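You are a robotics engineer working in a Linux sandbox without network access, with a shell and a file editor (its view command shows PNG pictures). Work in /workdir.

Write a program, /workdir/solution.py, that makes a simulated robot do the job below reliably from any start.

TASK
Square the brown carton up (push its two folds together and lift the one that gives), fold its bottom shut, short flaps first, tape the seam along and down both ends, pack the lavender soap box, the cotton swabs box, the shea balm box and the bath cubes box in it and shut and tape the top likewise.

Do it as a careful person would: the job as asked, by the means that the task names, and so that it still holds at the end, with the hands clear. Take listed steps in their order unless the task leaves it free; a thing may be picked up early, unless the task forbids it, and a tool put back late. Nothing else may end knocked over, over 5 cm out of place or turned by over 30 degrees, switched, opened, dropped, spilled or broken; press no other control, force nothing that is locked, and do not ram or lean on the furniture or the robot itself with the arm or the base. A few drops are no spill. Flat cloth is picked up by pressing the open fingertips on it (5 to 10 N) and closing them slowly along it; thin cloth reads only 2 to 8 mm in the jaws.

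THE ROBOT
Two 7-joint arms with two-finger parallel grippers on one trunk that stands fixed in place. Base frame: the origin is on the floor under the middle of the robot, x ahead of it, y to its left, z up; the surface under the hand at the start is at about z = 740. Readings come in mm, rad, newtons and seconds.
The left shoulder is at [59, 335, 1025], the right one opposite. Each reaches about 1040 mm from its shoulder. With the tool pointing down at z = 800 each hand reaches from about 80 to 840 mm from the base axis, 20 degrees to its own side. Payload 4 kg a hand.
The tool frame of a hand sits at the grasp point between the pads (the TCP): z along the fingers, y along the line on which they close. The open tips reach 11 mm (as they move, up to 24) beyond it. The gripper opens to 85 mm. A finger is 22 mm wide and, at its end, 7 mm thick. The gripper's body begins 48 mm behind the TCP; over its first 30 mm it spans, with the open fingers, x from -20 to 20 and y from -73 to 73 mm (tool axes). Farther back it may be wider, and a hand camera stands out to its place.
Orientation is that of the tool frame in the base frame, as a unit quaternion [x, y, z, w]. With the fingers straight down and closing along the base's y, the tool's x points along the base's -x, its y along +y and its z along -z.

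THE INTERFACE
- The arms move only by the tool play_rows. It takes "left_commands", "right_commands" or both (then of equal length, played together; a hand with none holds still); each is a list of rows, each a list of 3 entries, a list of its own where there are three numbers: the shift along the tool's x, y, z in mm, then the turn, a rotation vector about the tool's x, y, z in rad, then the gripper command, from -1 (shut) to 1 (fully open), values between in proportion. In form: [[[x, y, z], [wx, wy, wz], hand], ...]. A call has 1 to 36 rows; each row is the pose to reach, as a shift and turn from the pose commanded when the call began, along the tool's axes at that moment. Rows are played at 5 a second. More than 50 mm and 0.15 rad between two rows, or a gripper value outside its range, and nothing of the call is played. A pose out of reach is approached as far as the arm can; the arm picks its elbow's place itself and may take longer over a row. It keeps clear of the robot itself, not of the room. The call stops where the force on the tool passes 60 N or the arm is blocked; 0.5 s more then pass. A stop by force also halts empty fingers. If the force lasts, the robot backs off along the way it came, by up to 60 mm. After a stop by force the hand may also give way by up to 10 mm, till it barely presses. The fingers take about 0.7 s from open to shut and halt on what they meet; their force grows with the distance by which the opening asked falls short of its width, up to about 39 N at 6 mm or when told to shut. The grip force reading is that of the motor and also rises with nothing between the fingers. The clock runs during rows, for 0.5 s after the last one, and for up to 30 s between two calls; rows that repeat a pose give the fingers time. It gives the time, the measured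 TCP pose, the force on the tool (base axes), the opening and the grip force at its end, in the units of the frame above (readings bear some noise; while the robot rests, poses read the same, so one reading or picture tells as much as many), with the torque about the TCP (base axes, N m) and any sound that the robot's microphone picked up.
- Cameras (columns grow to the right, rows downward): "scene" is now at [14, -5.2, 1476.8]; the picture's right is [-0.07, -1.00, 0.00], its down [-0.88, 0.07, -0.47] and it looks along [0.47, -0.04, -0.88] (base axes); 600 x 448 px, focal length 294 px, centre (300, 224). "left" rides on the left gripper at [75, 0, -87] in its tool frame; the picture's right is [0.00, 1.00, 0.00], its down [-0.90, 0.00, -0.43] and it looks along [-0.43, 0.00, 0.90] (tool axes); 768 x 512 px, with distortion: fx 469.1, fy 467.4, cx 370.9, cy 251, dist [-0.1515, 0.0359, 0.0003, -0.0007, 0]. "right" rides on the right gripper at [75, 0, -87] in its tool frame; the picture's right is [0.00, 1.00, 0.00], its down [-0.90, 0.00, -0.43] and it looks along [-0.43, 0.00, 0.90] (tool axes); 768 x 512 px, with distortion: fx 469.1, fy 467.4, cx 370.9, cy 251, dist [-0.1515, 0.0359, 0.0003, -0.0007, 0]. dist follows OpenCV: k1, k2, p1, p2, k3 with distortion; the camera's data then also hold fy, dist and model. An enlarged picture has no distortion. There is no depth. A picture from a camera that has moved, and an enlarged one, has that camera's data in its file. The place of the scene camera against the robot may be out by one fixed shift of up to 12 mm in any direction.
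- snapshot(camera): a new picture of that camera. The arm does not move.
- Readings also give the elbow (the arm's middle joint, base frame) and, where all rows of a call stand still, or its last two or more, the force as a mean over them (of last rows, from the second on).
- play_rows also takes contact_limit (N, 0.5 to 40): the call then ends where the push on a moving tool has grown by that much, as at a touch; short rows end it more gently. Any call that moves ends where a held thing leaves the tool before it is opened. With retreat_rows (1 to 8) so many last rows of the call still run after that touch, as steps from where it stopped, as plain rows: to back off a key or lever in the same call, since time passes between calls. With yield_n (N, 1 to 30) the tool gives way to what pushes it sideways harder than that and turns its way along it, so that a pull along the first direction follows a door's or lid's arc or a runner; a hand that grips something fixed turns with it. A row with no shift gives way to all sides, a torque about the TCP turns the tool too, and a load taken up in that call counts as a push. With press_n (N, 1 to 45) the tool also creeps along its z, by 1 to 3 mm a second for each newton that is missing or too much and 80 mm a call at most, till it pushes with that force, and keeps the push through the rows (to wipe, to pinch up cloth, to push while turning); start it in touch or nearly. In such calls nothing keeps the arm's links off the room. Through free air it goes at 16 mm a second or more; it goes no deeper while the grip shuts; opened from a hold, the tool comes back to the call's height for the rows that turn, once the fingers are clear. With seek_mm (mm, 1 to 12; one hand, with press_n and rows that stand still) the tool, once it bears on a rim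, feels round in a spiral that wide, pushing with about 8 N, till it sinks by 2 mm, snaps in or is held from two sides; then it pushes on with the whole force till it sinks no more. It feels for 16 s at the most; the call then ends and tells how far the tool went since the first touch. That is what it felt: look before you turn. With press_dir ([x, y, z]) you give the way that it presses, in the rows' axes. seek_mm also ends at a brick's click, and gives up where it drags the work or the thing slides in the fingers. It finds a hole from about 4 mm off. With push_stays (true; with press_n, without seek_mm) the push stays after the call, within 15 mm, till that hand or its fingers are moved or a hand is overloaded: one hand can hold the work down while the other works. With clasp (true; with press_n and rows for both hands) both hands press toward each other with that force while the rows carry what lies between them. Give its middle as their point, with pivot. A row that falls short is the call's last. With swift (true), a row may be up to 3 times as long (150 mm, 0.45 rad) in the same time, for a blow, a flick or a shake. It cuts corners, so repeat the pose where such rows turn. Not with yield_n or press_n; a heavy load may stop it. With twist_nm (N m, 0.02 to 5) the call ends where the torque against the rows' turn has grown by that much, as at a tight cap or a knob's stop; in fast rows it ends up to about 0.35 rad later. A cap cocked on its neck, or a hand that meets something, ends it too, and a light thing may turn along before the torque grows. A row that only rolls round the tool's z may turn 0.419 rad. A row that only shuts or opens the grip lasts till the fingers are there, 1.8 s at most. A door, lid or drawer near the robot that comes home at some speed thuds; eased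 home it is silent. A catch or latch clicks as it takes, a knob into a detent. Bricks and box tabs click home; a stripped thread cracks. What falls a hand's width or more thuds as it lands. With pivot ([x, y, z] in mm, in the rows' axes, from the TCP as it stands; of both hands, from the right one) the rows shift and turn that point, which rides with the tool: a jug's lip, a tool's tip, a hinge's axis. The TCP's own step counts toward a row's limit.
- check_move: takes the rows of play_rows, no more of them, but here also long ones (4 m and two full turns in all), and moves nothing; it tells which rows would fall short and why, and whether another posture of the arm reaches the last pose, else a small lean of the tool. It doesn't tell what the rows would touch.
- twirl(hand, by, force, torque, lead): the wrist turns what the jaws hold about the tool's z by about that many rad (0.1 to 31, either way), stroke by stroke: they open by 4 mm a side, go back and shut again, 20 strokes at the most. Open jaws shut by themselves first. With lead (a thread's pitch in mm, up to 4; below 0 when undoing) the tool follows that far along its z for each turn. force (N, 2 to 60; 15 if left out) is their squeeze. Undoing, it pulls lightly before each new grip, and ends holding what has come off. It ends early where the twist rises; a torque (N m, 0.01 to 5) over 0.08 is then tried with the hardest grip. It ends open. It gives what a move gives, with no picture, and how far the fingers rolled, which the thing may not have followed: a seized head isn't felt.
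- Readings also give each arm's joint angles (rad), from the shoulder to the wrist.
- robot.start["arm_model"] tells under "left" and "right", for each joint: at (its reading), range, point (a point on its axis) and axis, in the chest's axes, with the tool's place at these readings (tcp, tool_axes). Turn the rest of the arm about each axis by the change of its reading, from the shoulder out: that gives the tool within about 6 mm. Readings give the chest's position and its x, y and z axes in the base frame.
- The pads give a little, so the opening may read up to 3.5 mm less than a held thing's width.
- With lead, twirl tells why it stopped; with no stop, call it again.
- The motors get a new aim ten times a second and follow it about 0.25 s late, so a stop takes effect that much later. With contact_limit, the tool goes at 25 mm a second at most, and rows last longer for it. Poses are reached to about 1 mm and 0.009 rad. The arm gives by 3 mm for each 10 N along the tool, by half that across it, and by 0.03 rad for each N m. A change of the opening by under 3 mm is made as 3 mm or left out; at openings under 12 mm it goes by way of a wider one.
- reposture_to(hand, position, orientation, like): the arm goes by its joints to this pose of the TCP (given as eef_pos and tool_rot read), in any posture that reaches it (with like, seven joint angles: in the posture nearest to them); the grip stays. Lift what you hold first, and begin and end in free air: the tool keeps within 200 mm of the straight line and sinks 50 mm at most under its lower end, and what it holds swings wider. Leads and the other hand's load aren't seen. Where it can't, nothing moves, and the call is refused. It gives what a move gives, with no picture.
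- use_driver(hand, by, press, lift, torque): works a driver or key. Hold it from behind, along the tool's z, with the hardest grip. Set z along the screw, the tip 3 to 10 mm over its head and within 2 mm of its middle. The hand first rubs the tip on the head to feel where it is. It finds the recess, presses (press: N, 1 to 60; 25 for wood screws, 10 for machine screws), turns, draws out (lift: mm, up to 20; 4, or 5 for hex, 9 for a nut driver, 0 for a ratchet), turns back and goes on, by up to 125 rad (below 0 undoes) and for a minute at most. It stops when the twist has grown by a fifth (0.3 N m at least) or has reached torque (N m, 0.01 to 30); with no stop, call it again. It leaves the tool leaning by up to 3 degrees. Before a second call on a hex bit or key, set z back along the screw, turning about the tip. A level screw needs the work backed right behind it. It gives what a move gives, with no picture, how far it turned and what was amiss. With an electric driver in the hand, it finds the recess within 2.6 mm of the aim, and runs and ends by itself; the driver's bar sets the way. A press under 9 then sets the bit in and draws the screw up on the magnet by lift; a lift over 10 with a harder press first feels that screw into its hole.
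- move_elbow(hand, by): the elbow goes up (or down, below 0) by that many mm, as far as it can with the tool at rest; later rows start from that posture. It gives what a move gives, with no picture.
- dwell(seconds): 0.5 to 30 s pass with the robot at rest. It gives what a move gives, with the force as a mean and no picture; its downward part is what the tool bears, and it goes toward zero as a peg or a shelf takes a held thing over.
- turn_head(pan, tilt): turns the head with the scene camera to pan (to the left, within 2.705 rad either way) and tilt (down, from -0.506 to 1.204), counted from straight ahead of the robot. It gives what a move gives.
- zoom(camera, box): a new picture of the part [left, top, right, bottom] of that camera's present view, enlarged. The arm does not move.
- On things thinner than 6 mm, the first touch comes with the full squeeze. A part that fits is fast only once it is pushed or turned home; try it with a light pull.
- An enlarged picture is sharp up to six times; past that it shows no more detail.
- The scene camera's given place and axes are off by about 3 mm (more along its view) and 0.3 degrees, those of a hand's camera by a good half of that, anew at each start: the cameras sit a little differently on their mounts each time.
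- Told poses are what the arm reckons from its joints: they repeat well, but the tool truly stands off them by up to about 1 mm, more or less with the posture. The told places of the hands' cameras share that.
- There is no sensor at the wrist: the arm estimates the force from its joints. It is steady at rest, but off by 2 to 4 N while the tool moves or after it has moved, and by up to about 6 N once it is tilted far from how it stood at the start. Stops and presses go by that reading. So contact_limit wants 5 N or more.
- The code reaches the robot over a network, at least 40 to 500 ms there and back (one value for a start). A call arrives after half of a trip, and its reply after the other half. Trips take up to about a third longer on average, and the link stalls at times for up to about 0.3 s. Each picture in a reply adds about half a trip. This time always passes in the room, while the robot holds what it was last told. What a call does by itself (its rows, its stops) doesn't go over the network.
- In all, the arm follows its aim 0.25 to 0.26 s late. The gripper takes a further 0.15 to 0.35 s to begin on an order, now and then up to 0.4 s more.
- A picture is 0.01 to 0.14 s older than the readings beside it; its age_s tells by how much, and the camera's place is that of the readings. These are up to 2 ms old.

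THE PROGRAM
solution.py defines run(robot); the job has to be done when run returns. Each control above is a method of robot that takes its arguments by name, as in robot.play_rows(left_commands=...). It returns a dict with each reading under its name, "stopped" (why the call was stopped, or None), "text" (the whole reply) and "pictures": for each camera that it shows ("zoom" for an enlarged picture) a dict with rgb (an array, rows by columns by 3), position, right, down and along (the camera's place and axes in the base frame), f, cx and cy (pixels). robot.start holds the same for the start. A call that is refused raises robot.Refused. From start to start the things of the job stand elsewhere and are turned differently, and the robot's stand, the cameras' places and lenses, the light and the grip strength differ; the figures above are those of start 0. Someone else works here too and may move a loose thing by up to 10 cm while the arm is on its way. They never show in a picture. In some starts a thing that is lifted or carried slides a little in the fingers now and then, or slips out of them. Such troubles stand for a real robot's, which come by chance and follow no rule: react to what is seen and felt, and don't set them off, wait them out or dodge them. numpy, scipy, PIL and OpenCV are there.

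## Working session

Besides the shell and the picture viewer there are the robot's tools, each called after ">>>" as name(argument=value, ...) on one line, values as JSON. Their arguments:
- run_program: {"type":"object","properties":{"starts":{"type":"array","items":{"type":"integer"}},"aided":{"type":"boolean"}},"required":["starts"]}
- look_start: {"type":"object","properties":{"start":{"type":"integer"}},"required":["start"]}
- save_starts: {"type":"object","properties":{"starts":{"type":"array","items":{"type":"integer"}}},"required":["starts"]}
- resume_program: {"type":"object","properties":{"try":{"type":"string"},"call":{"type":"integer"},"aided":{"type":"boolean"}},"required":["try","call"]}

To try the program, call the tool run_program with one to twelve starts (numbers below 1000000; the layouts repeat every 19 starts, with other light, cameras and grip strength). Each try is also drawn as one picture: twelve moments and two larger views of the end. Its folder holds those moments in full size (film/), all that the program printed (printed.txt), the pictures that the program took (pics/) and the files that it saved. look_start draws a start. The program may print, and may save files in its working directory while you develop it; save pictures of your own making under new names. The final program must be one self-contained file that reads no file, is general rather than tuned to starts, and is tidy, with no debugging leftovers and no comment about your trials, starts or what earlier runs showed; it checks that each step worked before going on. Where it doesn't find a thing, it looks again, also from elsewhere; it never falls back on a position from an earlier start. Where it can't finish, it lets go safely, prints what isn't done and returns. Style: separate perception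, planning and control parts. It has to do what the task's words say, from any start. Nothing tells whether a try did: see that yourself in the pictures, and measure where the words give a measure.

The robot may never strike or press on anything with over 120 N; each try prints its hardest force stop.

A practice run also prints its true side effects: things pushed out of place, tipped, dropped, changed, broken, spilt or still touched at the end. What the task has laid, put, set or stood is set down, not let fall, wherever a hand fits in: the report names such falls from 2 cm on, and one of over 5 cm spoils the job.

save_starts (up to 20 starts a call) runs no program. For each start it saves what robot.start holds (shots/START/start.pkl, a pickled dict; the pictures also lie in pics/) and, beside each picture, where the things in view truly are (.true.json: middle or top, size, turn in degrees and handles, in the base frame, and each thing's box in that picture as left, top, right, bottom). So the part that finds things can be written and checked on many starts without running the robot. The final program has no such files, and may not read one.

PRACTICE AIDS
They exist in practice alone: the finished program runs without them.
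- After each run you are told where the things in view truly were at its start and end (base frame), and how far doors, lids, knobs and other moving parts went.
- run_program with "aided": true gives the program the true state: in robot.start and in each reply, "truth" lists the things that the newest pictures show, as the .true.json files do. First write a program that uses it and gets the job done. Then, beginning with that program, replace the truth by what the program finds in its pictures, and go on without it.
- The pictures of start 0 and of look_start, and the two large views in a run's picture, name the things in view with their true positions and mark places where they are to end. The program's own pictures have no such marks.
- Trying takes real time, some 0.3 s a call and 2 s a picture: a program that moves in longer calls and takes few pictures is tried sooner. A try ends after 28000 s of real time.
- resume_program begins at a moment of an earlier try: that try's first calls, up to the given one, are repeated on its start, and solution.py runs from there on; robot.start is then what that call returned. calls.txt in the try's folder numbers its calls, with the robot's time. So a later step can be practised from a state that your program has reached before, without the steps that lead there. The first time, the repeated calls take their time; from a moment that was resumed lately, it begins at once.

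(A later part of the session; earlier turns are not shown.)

View /workdir/runs/067_start211/film.png

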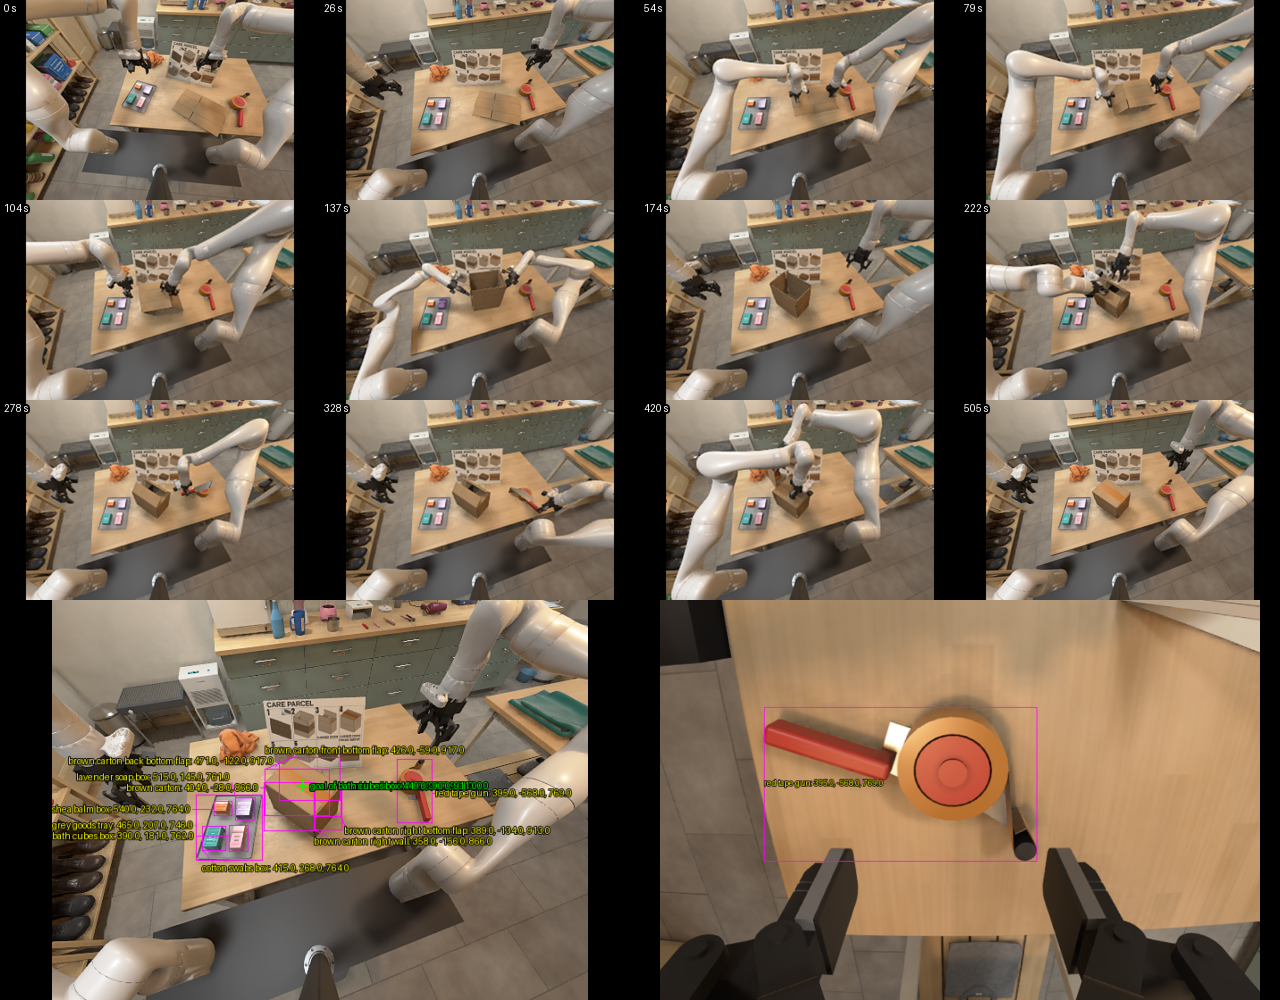

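```bash
cd /workdir && wc -l dev/s/*.py && cat dev/pa3.py && sed -n 150,300p dev/s/2_plan.py
```

```text
   364 dev/s/0_base.py
   312 dev/s/1_a_view.py
   132 dev/s/1_b_models.py
    68 dev/s/1_c_find.py
   213 dev/s/1_d_sight.py
   454 dev/s/2_plan.py
   228 dev/s/3_control.py
   601 dev/s/4_job.py
  2372 total
# practice only: lay the gun on its wrong side before the first taping
_tape, _done = Job.tape, []
def _flip(job):
    arms = job.arms
    job.find_gun(); job.hover_over_gun(); home = job.gun_home = job.gun
    rng = np.random.default_rng(int(abs(home.x * 977 + home.y * 131)))
    site = job.planner.gun_laying_site(home, job.carton)
    up = [p.moved(-33 * home.w) for p in gun_raising_path(home)]
    down = [p.moved(33 * site.w) for p in gun_laying_path(site)]
    arms.prepare(right=up); job.grip_handle(up[0]); arms.move(right=up, step=15); arms.swing(right=down[0]); arms.prepare(right=down)
    job.gun = site
    arms.move(right=down, step=12, turn=0.08, rest=2); arms.release("right", 50); arms.lift(right=150 * Z); job.aside(right=X)
    job.gun, over = job.sight.find_gun(job.gun, job.carton, job.shape)
    t = robot.truth.get('red tape gun'); print('flip', robot.n, over, t and (t['centre'], t['yaw'], t['tilt']), 'site', site)
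    if over:
        for _ in range(300):
            target = Place(home.x + rng.uniform(-70, 50), home.y + rng.uniform(-80, 40), home.yaw + rng.uniform(-60, 70))
            P = target.spread(outline(-155, 160, -70, 70))
            if min(job.sight.table.clearance(P, ['leaflet']).min(), job.carton.outside(P, *CARTON_SIDES).min()) > 15 and job.sight.table.inside(target.at(-140)) > 0: break
        else: target = home
        job.hover_over_gun(True)
        g = lambda place: GunHold.tilted(10).lying(place, 0).moved(33 * place.w - 3 * Z - 12 * place.u)
        job.grip_handle(g(job.gun)); arms.lift(right=40 * Z); arms.swing(right=g(target).moved(40 * Z)); arms.move(right=g(target), step=8, rest=2)
        arms.release("right", 50); arms.lift(right=150 * Z); job.aside(right=X)
        print('target', robot.n, target)
    job.gun = home
def tape(self):
    if not _done: _done.append(1); _flip(self)
    _tape(self)
Job.tape = tape
        return float(np.degrees(np.arcsin(self.R[0, 2])))

    def hand(self, origin, frame, gap=0.0):
        """The hand's pose for the gun at this origin with these axes."""
        return Pose(origin + frame @ self.p, frame @ self.R, gap)

    def gun(self, pose):
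        """The gun's origin and axes for the hand at this pose."""
        frame = pose.R @ self.R.T
        return pose.p - frame @ self.p, frame

    def lying(self, gun, gap):
        return self.hand(gun.at(0, 0, GUN_PLANE), gun.frame, gap)

    def rolling(self, carton, rim, along, above, lean):
        """The roller's middle in the seam's plane, with the gun leaning from upright toward the last end."""
        frame = axes(carton.w, -cos(lean) * Z - sin(lean) * carton.u)
        return self.hand(carton.at(along, 0, rim + BOARD + above) - frame @ GUN_ROLLER, frame)

    def balls(self, pose):
        """The gun's bulk as (middle, radius), for the hand at this pose."""
        origin, frame = self.gun(pose)
        return [(origin + frame @ GUN_BUTT, 20), (origin + frame @ GUN_HUB, ROLL_RADIUS + 3)]

    def start_balls(self, carton, rim):
        """Where the gun is while the left hand holds the seam."""
        return [ball for where in (APPROACH[0], APPROACH[-1], (-78, 6, FIRST_LEAN))
                for ball in self.balls(self.rolling(carton, rim, *where))]

    def secure(self):
        """Whether the handle is still well between the pads, at a tilt that the arm can work with."""
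        along, _, up = self.p - GUN_GRIP
        return -25 < along < 14 and up < 12 and -11 < self.tilt < 48

    def roller(self, pose):
        origin, frame = self.gun(pose)
        return origin + frame @ GUN_ROLLER


def butt_pose(gun, rise, tilt, overturned=False):
    """The right hand lightly on the butt of the gun, which rises about its nose; the fingers point toward the nose by tilt.

    The camera is on the side that makes it the same grip before and after the gun is turned over.
    """
    side, reach = 1 if overturned else -1, GUN_NOSE - GUN_BUTT[0] - 20
    point = gun.at(GUN_NOSE - reach * cos(rise), -side * GUN_BUTT[1], 31 + reach * sin(rise))
    return Pose(point, leaning(-gun.u, tilt, side * gun.u), HANDLE_WIDTH - 3)


def gun_raising_path(gun):
    """The right hand drawing the overturned gun up by its butt till it hangs."""
    top = butt_pose(gun, 90, 0, True).moved(30 * Z - 140 * gun.u)
    return [butt_pose(gun, 0, 15, True), replace(top, R=butt_pose(gun, 90, 25, True).R), top]


def gun_laying_path(site):
    """The right hand setting the hanging gun's nose on the table and lowering its butt."""
    return ([butt_pose(site, 80, 0).moved(30 * Z), butt_pose(site, 80, 25).moved(10 * Z)]
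            + [butt_pose(site, rise, 15 + 20 * ramp(rise, 10, 60)) for rise in range(70, -1, -10)])


def stacked(box, carton, packed):
    """The box in either end of the carton with its w axis toward the middle, on what is packed there; the lower first.

    The places of the packed boxes are in the carton's frame.
    """
    options = []
    for end in (-1, 1):
        under = Place(end * STACK_OFFSET, 0, end * 90).spread(np.mgrid[-0.5:0.5:9j, -0.5:0.5:9j].T * box.size[:2])
        base = max([FLOOR] + [other.top for other in packed if other.clearance(under).min() < 1])
        options.append(replace(box, place=carton.shifted(end * STACK_OFFSET, turn=end * 90), base=base))
    return sorted(options, key=lambda option: option.base)


def box_pose(box, along=6.0, across=0.0):
    """The left hand shut on a box, with the camera toward its w axis and this far from its middle."""
    return Pose.touching(box.place.at(across, along, box.top - GRIP_DEPTH), axes(-Z, box.place.w), box.size[0])


def packing_poses(carton):
    """The left hand over both ends of the open carton."""
    return [Pose(carton.at(end * STACK_OFFSET), axes(-Z, -end * carton.u), 0).level(CARRY_HEIGHT) for end in (-1, 1)]


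def outline(u0, u1, w0, w1, step=25.0):
    """Points round a rectangle, as (u, w)."""
    us, ws = (np.linspace(a, b, 2 + int((b - a) / step)) for a, b in ((u0, u1), (w0, w1)))
    return np.array([(u, w) for u in us for w in (w0, w1)] + [(u, w) for u in (u0, u1) for w in ws])


CARTON_SIDES = (-OUT_LONG, OUT_LONG, -OUT_SHORT, OUT_SHORT)
HAND_OUTLINE = np.vstack([outline(-20, 20, -73, 73), outline(-40, 76, -47, 47), outline(-52, 96, -18, 18)])
HAND_ROOM = 8.0             # what a hand that takes a box needs between itself and the carton


def hand_room(pose, carton):
    """How far a hand that points down stays from the open carton."""
    return carton.outside(pose.p[:2] + HAND_OUTLINE @ pose.R[:2, :2].T, *CARTON_SIDES).min()


class SitePlanner:
    """Chooses places where the carton fits and both arms have room. Margins are in rad, or mm / 150."""

    SWIVELS = np.arange(0.0, 91.0, 10.0)
    CHEST_FRONT, CHEST_TOP = 170.0, 897.0

    def __init__(self, models, table):
        self.models, self.table = models, table
        self.sites = np.array([(x, y, 0.0) for x in range(320, 600, 10) for y in range(-340, -30, 10)])

    def margins(self, hand, pose, sites, load=(), avoid=()):
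        """The margin of a pose that is shifted to each site, for each swivel of the elbow.

        The balls of `load` ride with the hand; the forearm keeps off those of `avoid`.
        """
        arm = self.models[hand]
        p, (side, _, along) = pose.p + sites, pose.R.T
        wrists = p - arm.hand * along
        elbows = arm.elbows(wrists, self.SWIVELS)
        span = np.linalg.norm(wrists - arm.shoulder, axis=1)
        bend = (span ** 2 - arm.upper ** 2 - arm.fore ** 2) / (2 * arm.upper * arm.fore)
        elbow_joint = np.arccos(np.clip(bend, -1, 1))
        wrist_joint = np.arccos(np.clip((wrists[:, None] - elbows) @ along / arm.fore, -1, 1))
        joints = np.minimum(arm.high[3] - elbow_joint + 0.1, elbow_joint - 0.25 - np.maximum(0, bend - 1))
        joints = np.minimum(joints[:, None], np.minimum(arm.high[5] - wrist_joint, wrist_joint - 0.15))
        room = elbows[..., 2] - (TABLE + 200)
        balls = [(p, 25), (p - 60 * along, 60), (p - 97 * along + 80 * side, 22), (p - 130 * along, 42)]
        balls += [(point + sites, radius) for point, radius in load]
        for point, radius in balls:
            room = np.minimum(room, line_distance(point[:, None], arm.shoulder, elbows) - ARM_RADIUS - radius)
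        for point, radius in avoid:
            room = np.minimum(room, line_distance((point + sites)[:, None], elbows, wrists[:, None]) - ARM_RADIUS - radius)
        for point, radius in balls + [(p - 220 * along, 42), (wrists, ARM_RADIUS)]:
            chest = np.hypot(np.maximum(0, point[:, 0] - self.CHEST_FRONT), np.maximum(0, point[:, 2] - self.CHEST_TOP))
            post = line_distance(point, arm.shoulder, arm.shoulder - 130 * Z) - 50
            free = np.minimum(np.minimum(chest, post), self.table.leaflet_distance(point) - 10)
            room = np.minimum(room, free[:, None] - radius)
        return np.minimum(joints, room / 150)

    def floor_margin(self, yaw, points, sites, spare):
        """The margin of an outline to the things on the table; negative where it has less than `spare`."""
        spots = sites[:, None, :2] + Place(0, 0, yaw).spread(points)
        return (self.table.clearance(spots).min(1) - spare) / 60

    def edge_margin(self, yaw, sites):
        """How well the middle of each wall stands inside the table's edge."""
        walls = np.array([(-OUT_LONG, 0), (OUT_LONG, 0), (0, -OUT_SHORT), (0, OUT_SHORT)])
        return (self.table.inside(sites[:, None, :2] + Place(0, 0, yaw).spread(walls)).min(1) - 10) / 120

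    def turning_site(self, near, flat):
        """Where to tip the carton over, and the hands' pitch at the start; if flat, it is also opened there."""
```

```bash
cd /workdir && cat dev/s/4_job.py
```

```text
# ======================================================================================
# The job
# ======================================================================================

class Job:
    """The steps in their order. Each looks before it touches, and looks again to see that it worked.

    A step that raises Trouble can be begun anew once the hands have let go.
    """

    ASIDE = {"left": np.array([460.0, 340.0, 1035.0]), "right": np.array([430.0, -520.0, 1035.0])}
    ATTEMPTS = 5

    def __init__(self, robot):
        models = {hand: ArmModel(robot.start, hand) for hand in HANDS}
        self.arms = Arms(robot, models)
        self.sight = Sight(robot, self.arms)
        self.planner = SitePlanner(models, self.sight.table)
        self.carton = self.shape = self.site = self.pitch = None
        self.gun = self.gun_home = self.hold = self.box_home = None
        self.packed = []
        self.strip_laid = False
        self.attempt = 0

    def steps(self):
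        return [
            ("look the table over", self.survey),
            ("square the carton up", self.square_up),
            ("stand it bottom up", lambda: self.quarter_turn(TUBE, INVERTED)),
            ("place it for taping", self.bring_to_taping),
            ("fold the bottom shut", self.fold_shut),
            ("tape the bottom", self.tape),
            ("put the tape gun back", self.put_gun_back),
            ("place the carton for turning", self.bring_to_turning),
            ("lay it on its side", lambda: self.quarter_turn(INVERTED.shut(), LYING)),
            ("stand it upright", lambda: self.quarter_turn(LYING, UPRIGHT)),
            ("place it for packing", self.bring_to_taping),
            *[(f"pack the {name}", partial(self.pack, name)) for name in GOODS],
            ("fold the top shut", self.fold_shut),
            ("tape the top", self.tape),
            ("put the tape gun back", self.put_gun_back),
        ]

    def do(self, name, step):
        """Returns whether the step worked in one of its attempts."""
        for self.attempt in range(self.ATTEMPTS):
            try:
                step()
                return True
            except Trouble as trouble:
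                print(f"Could not {name} at attempt {self.attempt + 1}: {trouble}.")
                self.let_go()
        return False

    def let_go(self):
        """Put down what the hands hold and take them aside, as far as each part of that works."""
        if not self.hold:
            self.arms.held.pop("right", None)
        for part in (self.withdraw_gun, partial(self.withdraw, "left"), partial(self.withdraw, "right"),
                     self.return_box, self.return_gun, partial(self.aside, left=-Y, right=X)):
            with suppress(Trouble):
                part()

    def withdraw(self, hand):
        arms = self.arms
        if hand not in arms.held:
            if 2 < arms.opening(hand) - arms.told[hand].gap:
                arms.grip(hand, min(FULL_GAP, arms.opening(hand) + 12))
            pose = arms.measured(hand).opened(arms.told[hand].gap)
            back = pose.moved(-30 * pose.R[:, 2])
            arms.move(**{hand: [back, back.level(max(back.p[2], self.ASIDE[hand][2]))]}, step=15)

    def aside(self, left=None, right=None):
        """Take the hands out of the view of the carton, each with its camera toward the given side."""
        goals = {hand: Pose(self.ASIDE[hand], axes(-Z, camera), FOLD_GAP)
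                 for hand, camera in zip(HANDS, (left, right)) if camera is not None and hand not in self.arms.held}
        if goals:
            self.arms.swing(**goals)
        for hand in goals:
            self.arms.unwind(hand)

    def look(self, *shapes):
        """Find the carton, which has one of these shapes or else the one it had."""
        self.carton, self.shape = self.sight.carton(self.carton, shapes or [self.shape])
        return self.carton

    def confirm(self):
        if self.sight.carton_moved(self.carton, self.shape):
            raise Trouble("the carton was moved")

    def survey(self):
        arms = self.arms
        arms.move(**{hand: [arms.told[hand].level(max(1045, arms.told[hand].p[2])),
                            replace(arms.told[hand], p=self.ASIDE[hand])] for hand in HANDS})
        for hand in HANDS:
            arms.reposture(hand, Pose(self.ASIDE[hand], axes(-Z, X), FULL_GAP))
        self.carton, self.gun = self.sight.survey()
        self.look(FLAT)

    # ---- squaring up

    def slide_flat(self):
        """Draw the flat carton to where there is room to open it and tip it over."""
        arms = self.arms
        arms.swing(*flat_viewing_poses(self.carton))
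        flat = self.carton = self.sight.align(self.carton, FLAT, HANDS)
        self.site, self.pitch = self.planner.turning_site(flat, flat=True)
        path = [slide_poses(place, 4) for place in [flat] + self.planner.slide_path(flat, self.site)]
        arms.swing(*slide_poses(flat, 150))
        arms.prepare(*zip(*path))
        arms.move(*slide_poses(flat, 45))
        self.confirm()
        arms.move(*path[0], step=8, rest=2)
        arms.move(*zip(*path), step=10, turn=0.05, rest=2)
        arms.move(*[[pose, pose.moved(90 * Z)] for pose in slide_poses(self.site, 30)], step=20)
        self.carton = self.site
        if not self.look(FLAT).near(self.site, 20, 6):
            raise Trouble("the flat carton did not come along")

    def lift_fold(self, push, lower):
        """Push the folds together and lift the right one. Where the carton stays flat, lay it down again."""
        arms, flat, first = self.arms, self.carton, self.shape.wall

        def poses(angle, push):
            return (left_fold_pose(flat, 7 + 15 * ramp(angle, 50, 75) + 8 * ramp(angle, 85, 92), push),
                    right_fold_pose(flat, angle, push, lower * ramp(angle, 30, 10)))

        def follow(*angles):
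            angles = [angle for angle in angles if angle >= first] or [first]
            arms.move(*zip(*[poses(angle, push * ramp(angle, 42, 12)) for angle in angles]), step=4, turn=0.06, rest=2)

        start = poses(first, -10)
        arms.swing(*[pose.moved((110 + 150 * sin(first)) * Z) for pose in start])
        arms.prepare([start[0], left_fold_pose(flat, 30, 0), left_fold_pose(flat, 10, -120).moved(170 * Z)],
                     [right_fold_pose(flat, angle) for angle in (first, 45, 70, 96, 120, 144) if angle >= first])
        arms.move(*[[pose.moved(60 * Z), pose.moved(20 * Z)] for pose in start])
        arms.move(*start, step=8)
        follow(2, 2, *range(3, 13))
        follow(*range(15, 46, 3))
        if (arms.give("right") - arms.give("left")) @ flat.u > 17:
            follow(*range(42, 2, -4), 2)
            arms.move(*start, step=4)
            raise Trouble("the carton does not open")
        follow(*range(50, 90, 5), 88, 92, 96)

    def fold_past_square(self):
        """Fold the walls well past square, so that they spring back to about square."""
        arms, flat = self.arms, self.carton
        arms.move(right=right_fold_pose(flat, 97, press=11), step=2, rest=2)
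        left = arms.told["left"]
        arms.move(left=[left.moved(10 * Z - 12 * flat.u), left.moved(70 * Z - 50 * flat.u),
                        left_fold_pose(flat, 10, -120).moved(170 * Z)])
        arms.move(right=[right_fold_pose(flat, angle, press=11 - 5 * ramp(angle, 105, 120))
                         for angle in np.linspace(97, 144, 12)], step=8, rest=2)
        arms.move(right=[right_fold_pose(flat, angle, press=6 - 10 * ramp(angle, 110, 90), hooked=True)
                         for angle in np.linspace(144, 85, 24)], step=8, rest=2)
        right = arms.told["right"]
        arms.move(right=[right.moved(30 * flat.u + 15 * Z), right.moved(100 * flat.u + 70 * Z)], step=15)

    def square_up(self):
        if self.attempt:
            self.look(FLAT, *HALF_OPEN, TUBE)
        if self.shape == FLAT and not (self.site and self.carton.near(self.site, 20, 6)):
            self.slide_flat()
        self.lift_fold(*((19, 0), (23, 2), (23, -2))[self.attempt % 3])
        self.fold_past_square()
        self.aside(left=-Y, right=Y)
        self.look(TUBE, *HALF_OPEN, FLAT)
        if self.shape.wall < 72:
            raise Trouble("the carton does not stay square")

    # ---- moving and turning the carton

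    def clasp(self, poses, path):
        """Close both hands on the end walls and follow the path; poses(half) has them that far from the middle."""
        arms = self.arms
        arms.move(*poses(OUT_LONG + 22), step=30)
        arms.move(*poses(OUT_LONG + 4), step=10)
        arms.move(*poses(CLASP_HALF), step=3, rest=2)
        if (arms.give("right") - arms.give("left")) @ self.carton.u < 2:
            raise Trouble("the carton is not between the hands")
        arms.move(*zip(*path), step=10, turn=0.06, rest=2)

    def quarter_turn(self, before, after):
        """Tip the carton a quarter turn away from the robot, between both hands."""
        arms, section = self.arms, QUARTER_TURNS[before.stand]
        if self.attempt:
            self.look(before, after)
            if self.shape.stand == after.stand:
                return

        def poses(place, turned, half, lift=0.0):
            middle = place.at(0, 0, clasp_height(section, turned) + lift)
            return clasp_poses(middle, place.u, half, CLASP_TILT, self.pitch - turned)

        start = clasp_middle(self.carton, self.shape)
        arms.swing(*poses(start, 0, OUT_LONG + 45, 90))
        path = [poses(start.toward(self.site, turned / 90), turned, CLASP_HALF, 10) for turned in range(0, 91, 6)]
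        arms.prepare(*zip(*path))
        self.confirm()
        self.clasp(lambda half: poses(start, 0, half), path)
        arms.move(*poses(self.site, 90, CLASP_HALF, 1), step=3, rest=2)
        arms.move(*poses(self.site, 90, OUT_LONG + 8, 1), step=4)
        arms.move(*zip(poses(self.site, 90, OUT_LONG + 25, 8), poses(self.site, 60, OUT_LONG + 70, 110)))
        self.carton = self.site
        if after != LYING:
            self.aside(left=X, right=Y)
        self.look(after, before)
        if self.shape.stand != after.stand:
            raise Trouble("the carton did not tip over")

    def carry_shut(self):
        """Take the carton, whose upper flaps are folded in, to its site between both hands."""
        arms, start = self.arms, self.carton

        def poses(place, half, lift=0.0):
            return clasp_poses(place.at(0, 0, self.shape.rim - 28 + lift), place.u, half, TURN_TILT)

        arms.swing(*poses(start, OUT_LONG + 25, 90))
        self.confirm()
        self.clasp(lambda half: poses(start, half),
                   [poses(start.toward(self.site, share), CLASP_HALF, 7) for share in np.linspace(0, 1, 13)])
        arms.move(*poses(self.site, CLASP_HALF, 0), step=3, rest=2)
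        arms.move(*poses(self.site, OUT_LONG + 8), step=4)
        arms.move(*poses(self.site, OUT_LONG + 60, 40))
        self.carton = self.site
        if not self.look().near(self.site, 25, 8):
            raise Trouble("the carton did not come along")

    def draw_open(self, goal):
        """Take the open carton by its far long flap to the goal."""
        arms, start, rim = self.arms, self.carton, self.shape.rim
        above = pinch_pose(start, rim, 40).moved(70 * Z)
        arms.swing(right=above.level(max(above.p[2], self.ASIDE["right"][2])))
        arms.move(right=above)
        self.confirm()
        arms.move(right=pinch_pose(start, rim, 40), step=15)
        arms.take("right", 0, BOARD)
        arms.move(right=[pinch_pose(start.toward(goal, share), rim + 1, 0) for share in np.linspace(0, 1, 16)],
                  step=12, turn=0.08, rest=2)
        arms.release("right", 40)
        arms.lift(right=70 * Z)
        self.carton = goal
        arms.move(right=arms.told["right"].level(self.ASIDE["right"][2]))
        arms.swing(left=self.planner.viewing_pose(goal, rim), right=Pose(self.ASIDE["right"], axes(-Z, goal.w), FOLD_GAP))
        self.carton = self.sight.align(goal, self.shape, ["left"])
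        self.aside(left=X)
        if not self.carton.near(goal, 20, 6):
            raise Trouble("the carton did not come along")

    def bring_to_turning(self):
        self.site, self.pitch = self.planner.turning_site(self.look(), flat=False)
        self.carry_shut()

    def bring_to_taping(self):
        if self.attempt:
            self.look()
        self.site = self.planner.taping_site(self.planner.gun_hold(self.gun), self.shape.rim)
        self.draw_open(self.site)

    def bring_back(self):
        """Take the carton back to its site if it has left it."""
        if self.carton.near(self.site, 25, 8):
            return
        if any(self.shape.flaps):
            self.carry_shut()
            self.aside(left=-Y, right=X)
        else:
            self.draw_open(self.site)

    # ---- the flaps

    def fold_short_flaps(self):
        """Ends with the open right hand holding both short flaps down."""
        arms, carton, rim = self.arms, self.carton, self.shape.rim
        start = short_flap_poses(carton, rim, 0, 0, back=18)
        arms.swing(*[pose.moved(lift * Z) for pose, lift in zip(start, (50, 60))])
        self.confirm()
        arms.move(*start, step=20)
        path = [short_flap_poses(carton, rim, min(95, angle + 15 * ramp(angle, 25, 55)), angle)
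                for angle in range(0, 96, 5)]
        arms.move(*zip(*path), step=7, rest=2)
        above = start[0].moved(40 * Z).opened(FULL_GAP / 2)
        arms.move(left=[arms.told["left"].moved(12 * Z - 25 * carton.u), above, above.moved(-110 * carton.w)], step=25)

    def fold_long_flap(self, hand, first, lead):
        arms, carton, rim, side = self.arms, self.carton, self.shape.rim, -1 if hand == "left" else 1
        above = long_flap_pose(carton, rim, side, first, press=-15)
        path = [long_flap_pose(carton, rim, side, angle, 4 * ramp(angle, 80, 50), lead * ramp(angle, 55, 85))
                for angle in np.linspace(first, 91, 16)]
        arms.swing(**{hand: above.moved(20 * Z + 30 * side * carton.w)})
        arms.prepare(**{hand: path})
        arms.move(**{hand: above}, step=20)
        arms.move(**{hand: path[0]}, step=4, rest=2)
        arms.move(**{hand: path}, step=6, rest=2)

    def fold_shut(self):
        arms, shapes = self.arms, self.shape.folding_stages()
        self.look(*(shapes if self.attempt else shapes[:1]))
        self.bring_back()
        carton, rim, (near, far, _) = self.carton, self.shape.rim, self.shape.flaps
        if max(near, far) < 20:
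            self.fold_short_flaps()
        self.fold_long_flap("left", near, lead=20)
        arms.lift(right=110 * Z * (max(near, far) < 20), step=20)
        self.fold_long_flap("right", far, lead=10)
        arms.move(*[[long_flap_pose(carton, rim, side, angle, lead=20 * ramp(angle, 30, 80))
                     for angle in np.linspace(90, 25, 12)] for side in (-1, 1)], step=8)
        arms.lift(left=50 * Z - 40 * carton.w, right=50 * Z + 40 * carton.w)
        self.aside(left=-Y, right=X)
        self.look(*shapes[::-1])
        if min(self.shape.flaps[:2]) < 25:
            raise Trouble("the long flaps are not folded in")

    # ---- the tape gun

    def find_gun(self):
        """Find the gun, and turn it back if it has fallen on its other side."""
        self.gun, overturned = self.sight.find_gun(self.gun, self.carton, self.shape)
        if overturned:
            self.turn_gun_over()
            self.gun, overturned = self.sight.find_gun(self.gun, self.carton, self.shape)
        if overturned:
            raise Trouble("the tape gun lies on its wrong side")
        return self.gun

    def hover_over_gun(self, overturned=False):
        """Come down over the gun till it lies where the hand aims."""
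        for height in (150, 150, 60, 60, 60):
            aimed = self.gun
            self.arms.swing(right=self.planner.gun_hold(aimed).lying(aimed, 50).moved(height * Z))
            self.gun = self.sight.lying_gun(aimed, overturned)
            if height < 100 and self.gun.near(aimed, 10, 5):
                break

    def grip_handle(self, grasp):
        self.arms.move(right=grasp.opened(50).moved(45 * Z))
        if self.arms.move(right=grasp.opened(50), step=5, contact_limit=10):
            raise Trouble("something is in the way of the tape gun's handle")
        self.arms.take("right", grasp.gap, HANDLE_WIDTH)

    def turn_gun_over(self):
        """Hold the gun lightly by its butt, so that it swivels between the pads as it is raised and laid down again."""
        arms = self.arms
        self.hover_over_gun(overturned=True)
        site = self.planner.gun_laying_site(self.gun_home or self.gun, self.carton)
        up, down = gun_raising_path(self.gun), gun_laying_path(site)
        arms.prepare(right=up)
        self.grip_handle(up[0])
        arms.move(right=up, step=15)
        arms.swing(right=down[0])
        arms.prepare(right=down)
        self.gun = site
        arms.move(right=down, step=12, turn=0.08, rest=2)
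        arms.release("right", 50)
        arms.lift(right=150 * Z)
        self.aside(right=X)

    def take_gun(self):
        self.find_gun()
        self.hover_over_gun()
        self.gun_home = self.gun_home or self.gun
        self.hold = self.planner.gun_hold(self.gun)
        self.grip_handle(self.hold.lying(self.gun, 0))
        self.arms.lift(right=200 * Z, step=20)
        self.check_hold()

    def check_hold(self):
        """See how the gun sits in the fingers by now."""
        self.hold = self.sight.held_gun(self.hold)
        if not self.hold.secure():
            raise Trouble("the tape gun has slid too far in the fingers")

    def withdraw_gun(self):
        """Raise the gun from the carton before the other hand lets the flaps go."""
        if "right" in self.arms.held and self.hold:
            arms, carton, pose = self.arms, self.carton, self.arms.told["right"]
            along, across, height = carton.frame.T @ (self.hold.roller(pose) - carton.at(0, 0, self.shape.rim))
            if abs(across) < OUT_SHORT and abs(along) < WALL_ROLL + 40 and height < 80:
                pose = pose.moved(18 * np.sign(along) * (height < 5) * carton.u)
                arms.move(right=[pose, pose.moved((80 - height) * Z)], step=12)

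    def return_gun(self):
        if "right" in self.arms.held and self.hold:
            arms = self.arms
            with suppress(Trouble):
                self.hold = self.sight.held_gun(self.hold)
            rest = self.planner.gun_rest(self.gun_home, self.hold)
            arms.carry("right", rest.moved(190 * Z))
            self.gun = self.gun_home
            arms.move(right=rest.moved(45 * Z), step=30)
            arms.move(right=rest, step=5, rest=2)
            arms.release("right", 50)
            arms.lift(right=150 * Z)
        self.hold = None

    def put_gun_back(self):
        if self.attempt and not self.find_gun().near(self.gun_home, 25, 12):
            self.take_gun()
        self.return_gun()
        self.aside(right=Y)
        if not self.find_gun().near(self.gun_home, 25, 12):
            raise Trouble("the tape gun is not back in its place")
        self.gun_home = None

    # ---- the tape

    def roller(self, along, above, lean):
        return self.hold.rolling(self.carton, self.shape.rim, along, above, lean)

    def press_roller(self, end, depth, lean, force):
        """Press the roller on this end wall till the tape is heard to take, and on to the force or till the fingers yield.

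        Returns where along the seam the hand then aims.
        """
        arms, along, normal = self.arms, end * (WALL_ROLL - 6), end * self.carton.u
        free, opening = arms.torque("right"), arms.opening("right")
        for _ in range(6):
            taken = arms.heard("rip")
            arms.move(right=self.roller(along, -depth, lean), step=4, rest=3)
            lever = np.cross(self.hold.roller(arms.told["right"]) - arms.told["right"].p, normal) / 1000
            missing = force - (arms.torque("right") - free) @ lever / (lever @ lever)
            if taken and (missing < 0 or arms.opening("right") > opening + 0.25):
                break
            along -= end * float(np.clip((missing + 0.4) * (0.6 + 30 * lever @ lever), 1, 3))
        if not arms.heard("rip"):
            raise Trouble("the tape does not stick to the end wall")
        return along

    def roll_until(self, sound, places):
        """Take the roller from place to place till the sound is heard. Returns the place that it got to."""
        self.arms.sounds.clear()
        for place in places:
            self.arms.move(right=self.roller(*place), step=5, rest=2)
            if self.arms.heard(sound):
                break
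        return place

    def start_strip(self):
        """With the left hand holding both flaps shut, run the tape up the first end wall and onto the seam."""
        arms, carton, rim = self.arms, self.carton, self.shape.rim
        hover = self.roller(*APPROACH[0])
        arms.swing(left=seam_hold_pose(carton, rim, -65).moved(-110 * carton.w))
        arms.prepare(left=[seam_hold_pose(carton, rim, press) for press in (-65, 15)] + [side_hold_pose(carton, rim, 15)],
                     avoid=self.hold.start_balls(carton, rim))
        arms.carry("right", hover)
        arms.prepare(right=[self.roller(*where) for where in APPROACH + STRIP])
        self.confirm()
        self.check_hold()
        arms.move(left=[seam_hold_pose(carton, rim, press) for press in (-65, -45)], step=30)
        arms.move(left=seam_hold_pose(carton, rim, 15), step=6, rest=2)
        arms.move(right=[self.roller(*where) for where in APPROACH], step=25, turn=0.1, rest=3)
        self.check_hold()
        arms.move(right=self.roller(*APPROACH[-1]), step=10, rest=3)
        arms.sounds.clear()
        along = self.press_roller(-1, START_DEPTH, START_LEAN, 5.0)
        arms.move(right=[self.roller(along, 0, START_LEAN), self.roller(along + 3, 6, START_LEAN),
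                         self.roller(-HALF_LONG, 7, FIRST_LEAN), self.roller(-78, 6, FIRST_LEAN)], step=5, rest=2)

    def finish_strip(self):
        """With the left hand out of the way, run the tape along the seam and down the last end wall, and cut it."""
        arms, carton, rim = self.arms, self.carton, self.shape.rim
        arms.move(left=seam_hold_pose(carton, rim, -10), step=8)
        arms.move(left=seam_hold_pose(carton, rim, -40).moved(-30 * carton.w))
        arms.swing(left=side_hold_pose(carton, rim, -30))
        arms.move(left=side_hold_pose(carton, rim, 15), step=6, rest=2)
        arms.move(right=self.roller(HALF_LONG - 4, 6, TOP_LEAN), step=8)
        arms.sounds.clear()
        arms.move(right=[self.roller(OUT_LONG + 4, 6, TOP_LEAN), self.roller(WALL_ROLL + 5, 2, TOP_LEAN + 4)], step=4)
        arms.move(right=self.roller(WALL_ROLL + 5, -6, END_LEAN), turn=0.08, rest=3)
        along = self.press_roller(1, 6, END_LEAN, 5.5)
        arms.move(right=self.roller(along, 17 - END_DEPTH, END_LEAN), step=6, rest=2)
        along, above, _ = self.roll_until("rip", [(along - more, -END_DEPTH - more, END_LEAN) for more in (0, 2, 4, 6)])
        self.roll_until("snap", [(along, above, lean) for lean in np.arange(46, CUT_LEAN - 1, -4)])
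        arms.move(right=self.roller(WALL_ROLL + 22, above + 10, 42), step=6)
        arms.move(right=self.roller(WALL_ROLL + 22, 50, 42), step=20)
        arms.move(left=side_hold_pose(carton, rim, -12), step=8)
        arms.lift(left=70 * Z - 30 * carton.w)

    def check_tape(self):
        """Look at the seam and at both end walls."""
        arms, rim = self.arms, self.shape.rim
        self.aside(left=-Y, right=Y)
        self.look(self.shape.shut(), self.shape.folded())
        missing = ["the flaps"]
        if min(self.shape.flaps[:2]) > 80:
            arms.swing(*[self.planner.end_viewing_pose(hand, self.carton, rim) for hand in HANDS])
            missing = self.sight.untaped(self.carton, self.shape)
            self.aside(left=-Y, right=Y)
        self.strip_laid = False
        if missing:
            raise Trouble(f"there is too little tape on {' and '.join(missing)}")

    def tape(self):
        if not self.strip_laid:
            if self.attempt:
                self.look(self.shape.folded(), self.shape.shut())
            self.bring_back()
            self.take_gun()
            if not self.look(self.shape.folded(), self.shape.shut()).near(self.site, 30, 10):
                raise Trouble("the carton was moved")
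            self.start_strip()
            self.finish_strip()
            self.strip_laid = True
            self.return_gun()
        self.check_tape()

    # ---- the goods

    def take_box(self, box, others):
        """Returns the box as it is taken, and how far from its middle the hand holds it."""
        arms = self.arms
        aimed, grasp = self.planner.box_grip(box, others, self.carton)
        if hand_room(grasp, self.carton) < HAND_ROOM + 4:
            self.draw_open(self.planner.site_clear_of(grasp, self.carton))
        for height in (165 - 15 * self.attempt, *[60 + 8 * self.attempt] * 3):
            arms.swing(left=grasp.moved(height * Z))
            box = self.sight.box(aimed, 105)
            steady = box.place.near(aimed.place, 8, 6)
            aimed, grasp = self.planner.box_grip(box, others, self.carton, quarters=[0])
            if hand_room(grasp, self.carton) < HAND_ROOM:
                raise Trouble(f"the {box.name} is too near the carton")
            if height < 100 and steady:
                break
        arms.swing(left=grasp.moved(45 * Z))
        arms.move(left=grasp.moved(28 * Z), rest=1)
        if arms.move(left=grasp, step=5, contact_limit=7):
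            raise Trouble(f"something is in the way of the {box.name}")
        box = self.sight.box(aimed, 35)
        if not box.place.near(aimed.place, 6, 6):
            raise Trouble(f"the {box.name} was moved")
        arms.take("left", box.size[0] - 3, box.size[0])
        self.box_home = arms.told["left"]
        return box, box.place.local(grasp.p)[1]

    def set_down(self, rest, slack):
        """Lower the box till it bears, and open the fingers. It has to bear within slack of its rest."""
        arms = self.arms
        for _ in range(2):
            arms.move(left=rest.moved(-2 * Z), step=5, rest=1, contact_limit=6)
            if arms.measured("left").p[2] < rest.p[2] + slack:
                arms.release("left", rest.gap + 12)
                self.box_home = None
                return
        raise Trouble("the box does not get down to its place")

    def return_box(self):
        if "left" in self.arms.held:
            arms, home = self.arms, self.box_home
            arms.move(left=arms.told["left"].level(CARRY_HEIGHT), step=15)
            arms.swing(left=home.level(CARRY_HEIGHT))
            arms.move(left=home.moved(30 * Z), step=25)
            self.set_down(home, 30)
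            arms.lift(left=150 * Z)

    def put_in(self, box, along):
        """Set the box that the hand holds on the lower stack in the carton."""
        arms = self.arms
        rest = box_pose(stacked(box, self.carton, self.packed)[0], along).opened(arms.told["left"].gap)
        arms.move(left=arms.told["left"].level(CARRY_HEIGHT), step=30)
        self.confirm()
        arms.swing(left=rest.level(CARRY_HEIGHT))
        self.set_down(rest, 14)
        arms.move(left=arms.told["left"].level(CARRY_HEIGHT), step=20)

    def see_packed(self, box):
        """Look for the box on the stacks in the carton. Returns whether it is there."""
        carton = self.carton
        for expected in stacked(box, carton, self.packed):
            self.arms.swing(left=box_pose(expected).level(CARRY_HEIGHT).opened(FULL_GAP))
            found = self.sight.packed_box(expected, carton)
            if found and found.within(carton):
                self.packed.append(replace(found, place=Place(*carton.local(found.place.at()), found.place.yaw - carton.yaw)))
                return True
        return False

    def pack(self, name):
        self.look(UPRIGHT)
        if not self.attempt:
            self.bring_back()
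        goods = self.sight.goods(list(GOODS)[len(self.packed):], self.carton)
        box = goods.pop(name, None)
        if box:
            box, along = self.take_box(box, goods.values())
            self.put_in(box, along)
        if not self.see_packed(box or Box(name, self.carton, GOODS[name], FLOOR)):
            raise Trouble(f"the {name} is not in the carton")
        with suppress(Trouble):
            self.aside(left=X)


def run(robot):
    job = Job(robot)
    steps = job.steps()
    for number, (name, step) in enumerate(steps):
        if not job.do(name, step):
            print(f"Not done: {', '.join(name for name, _ in steps[number:])}.")
            return
    print("The carton is packed, shut and taped.")
```

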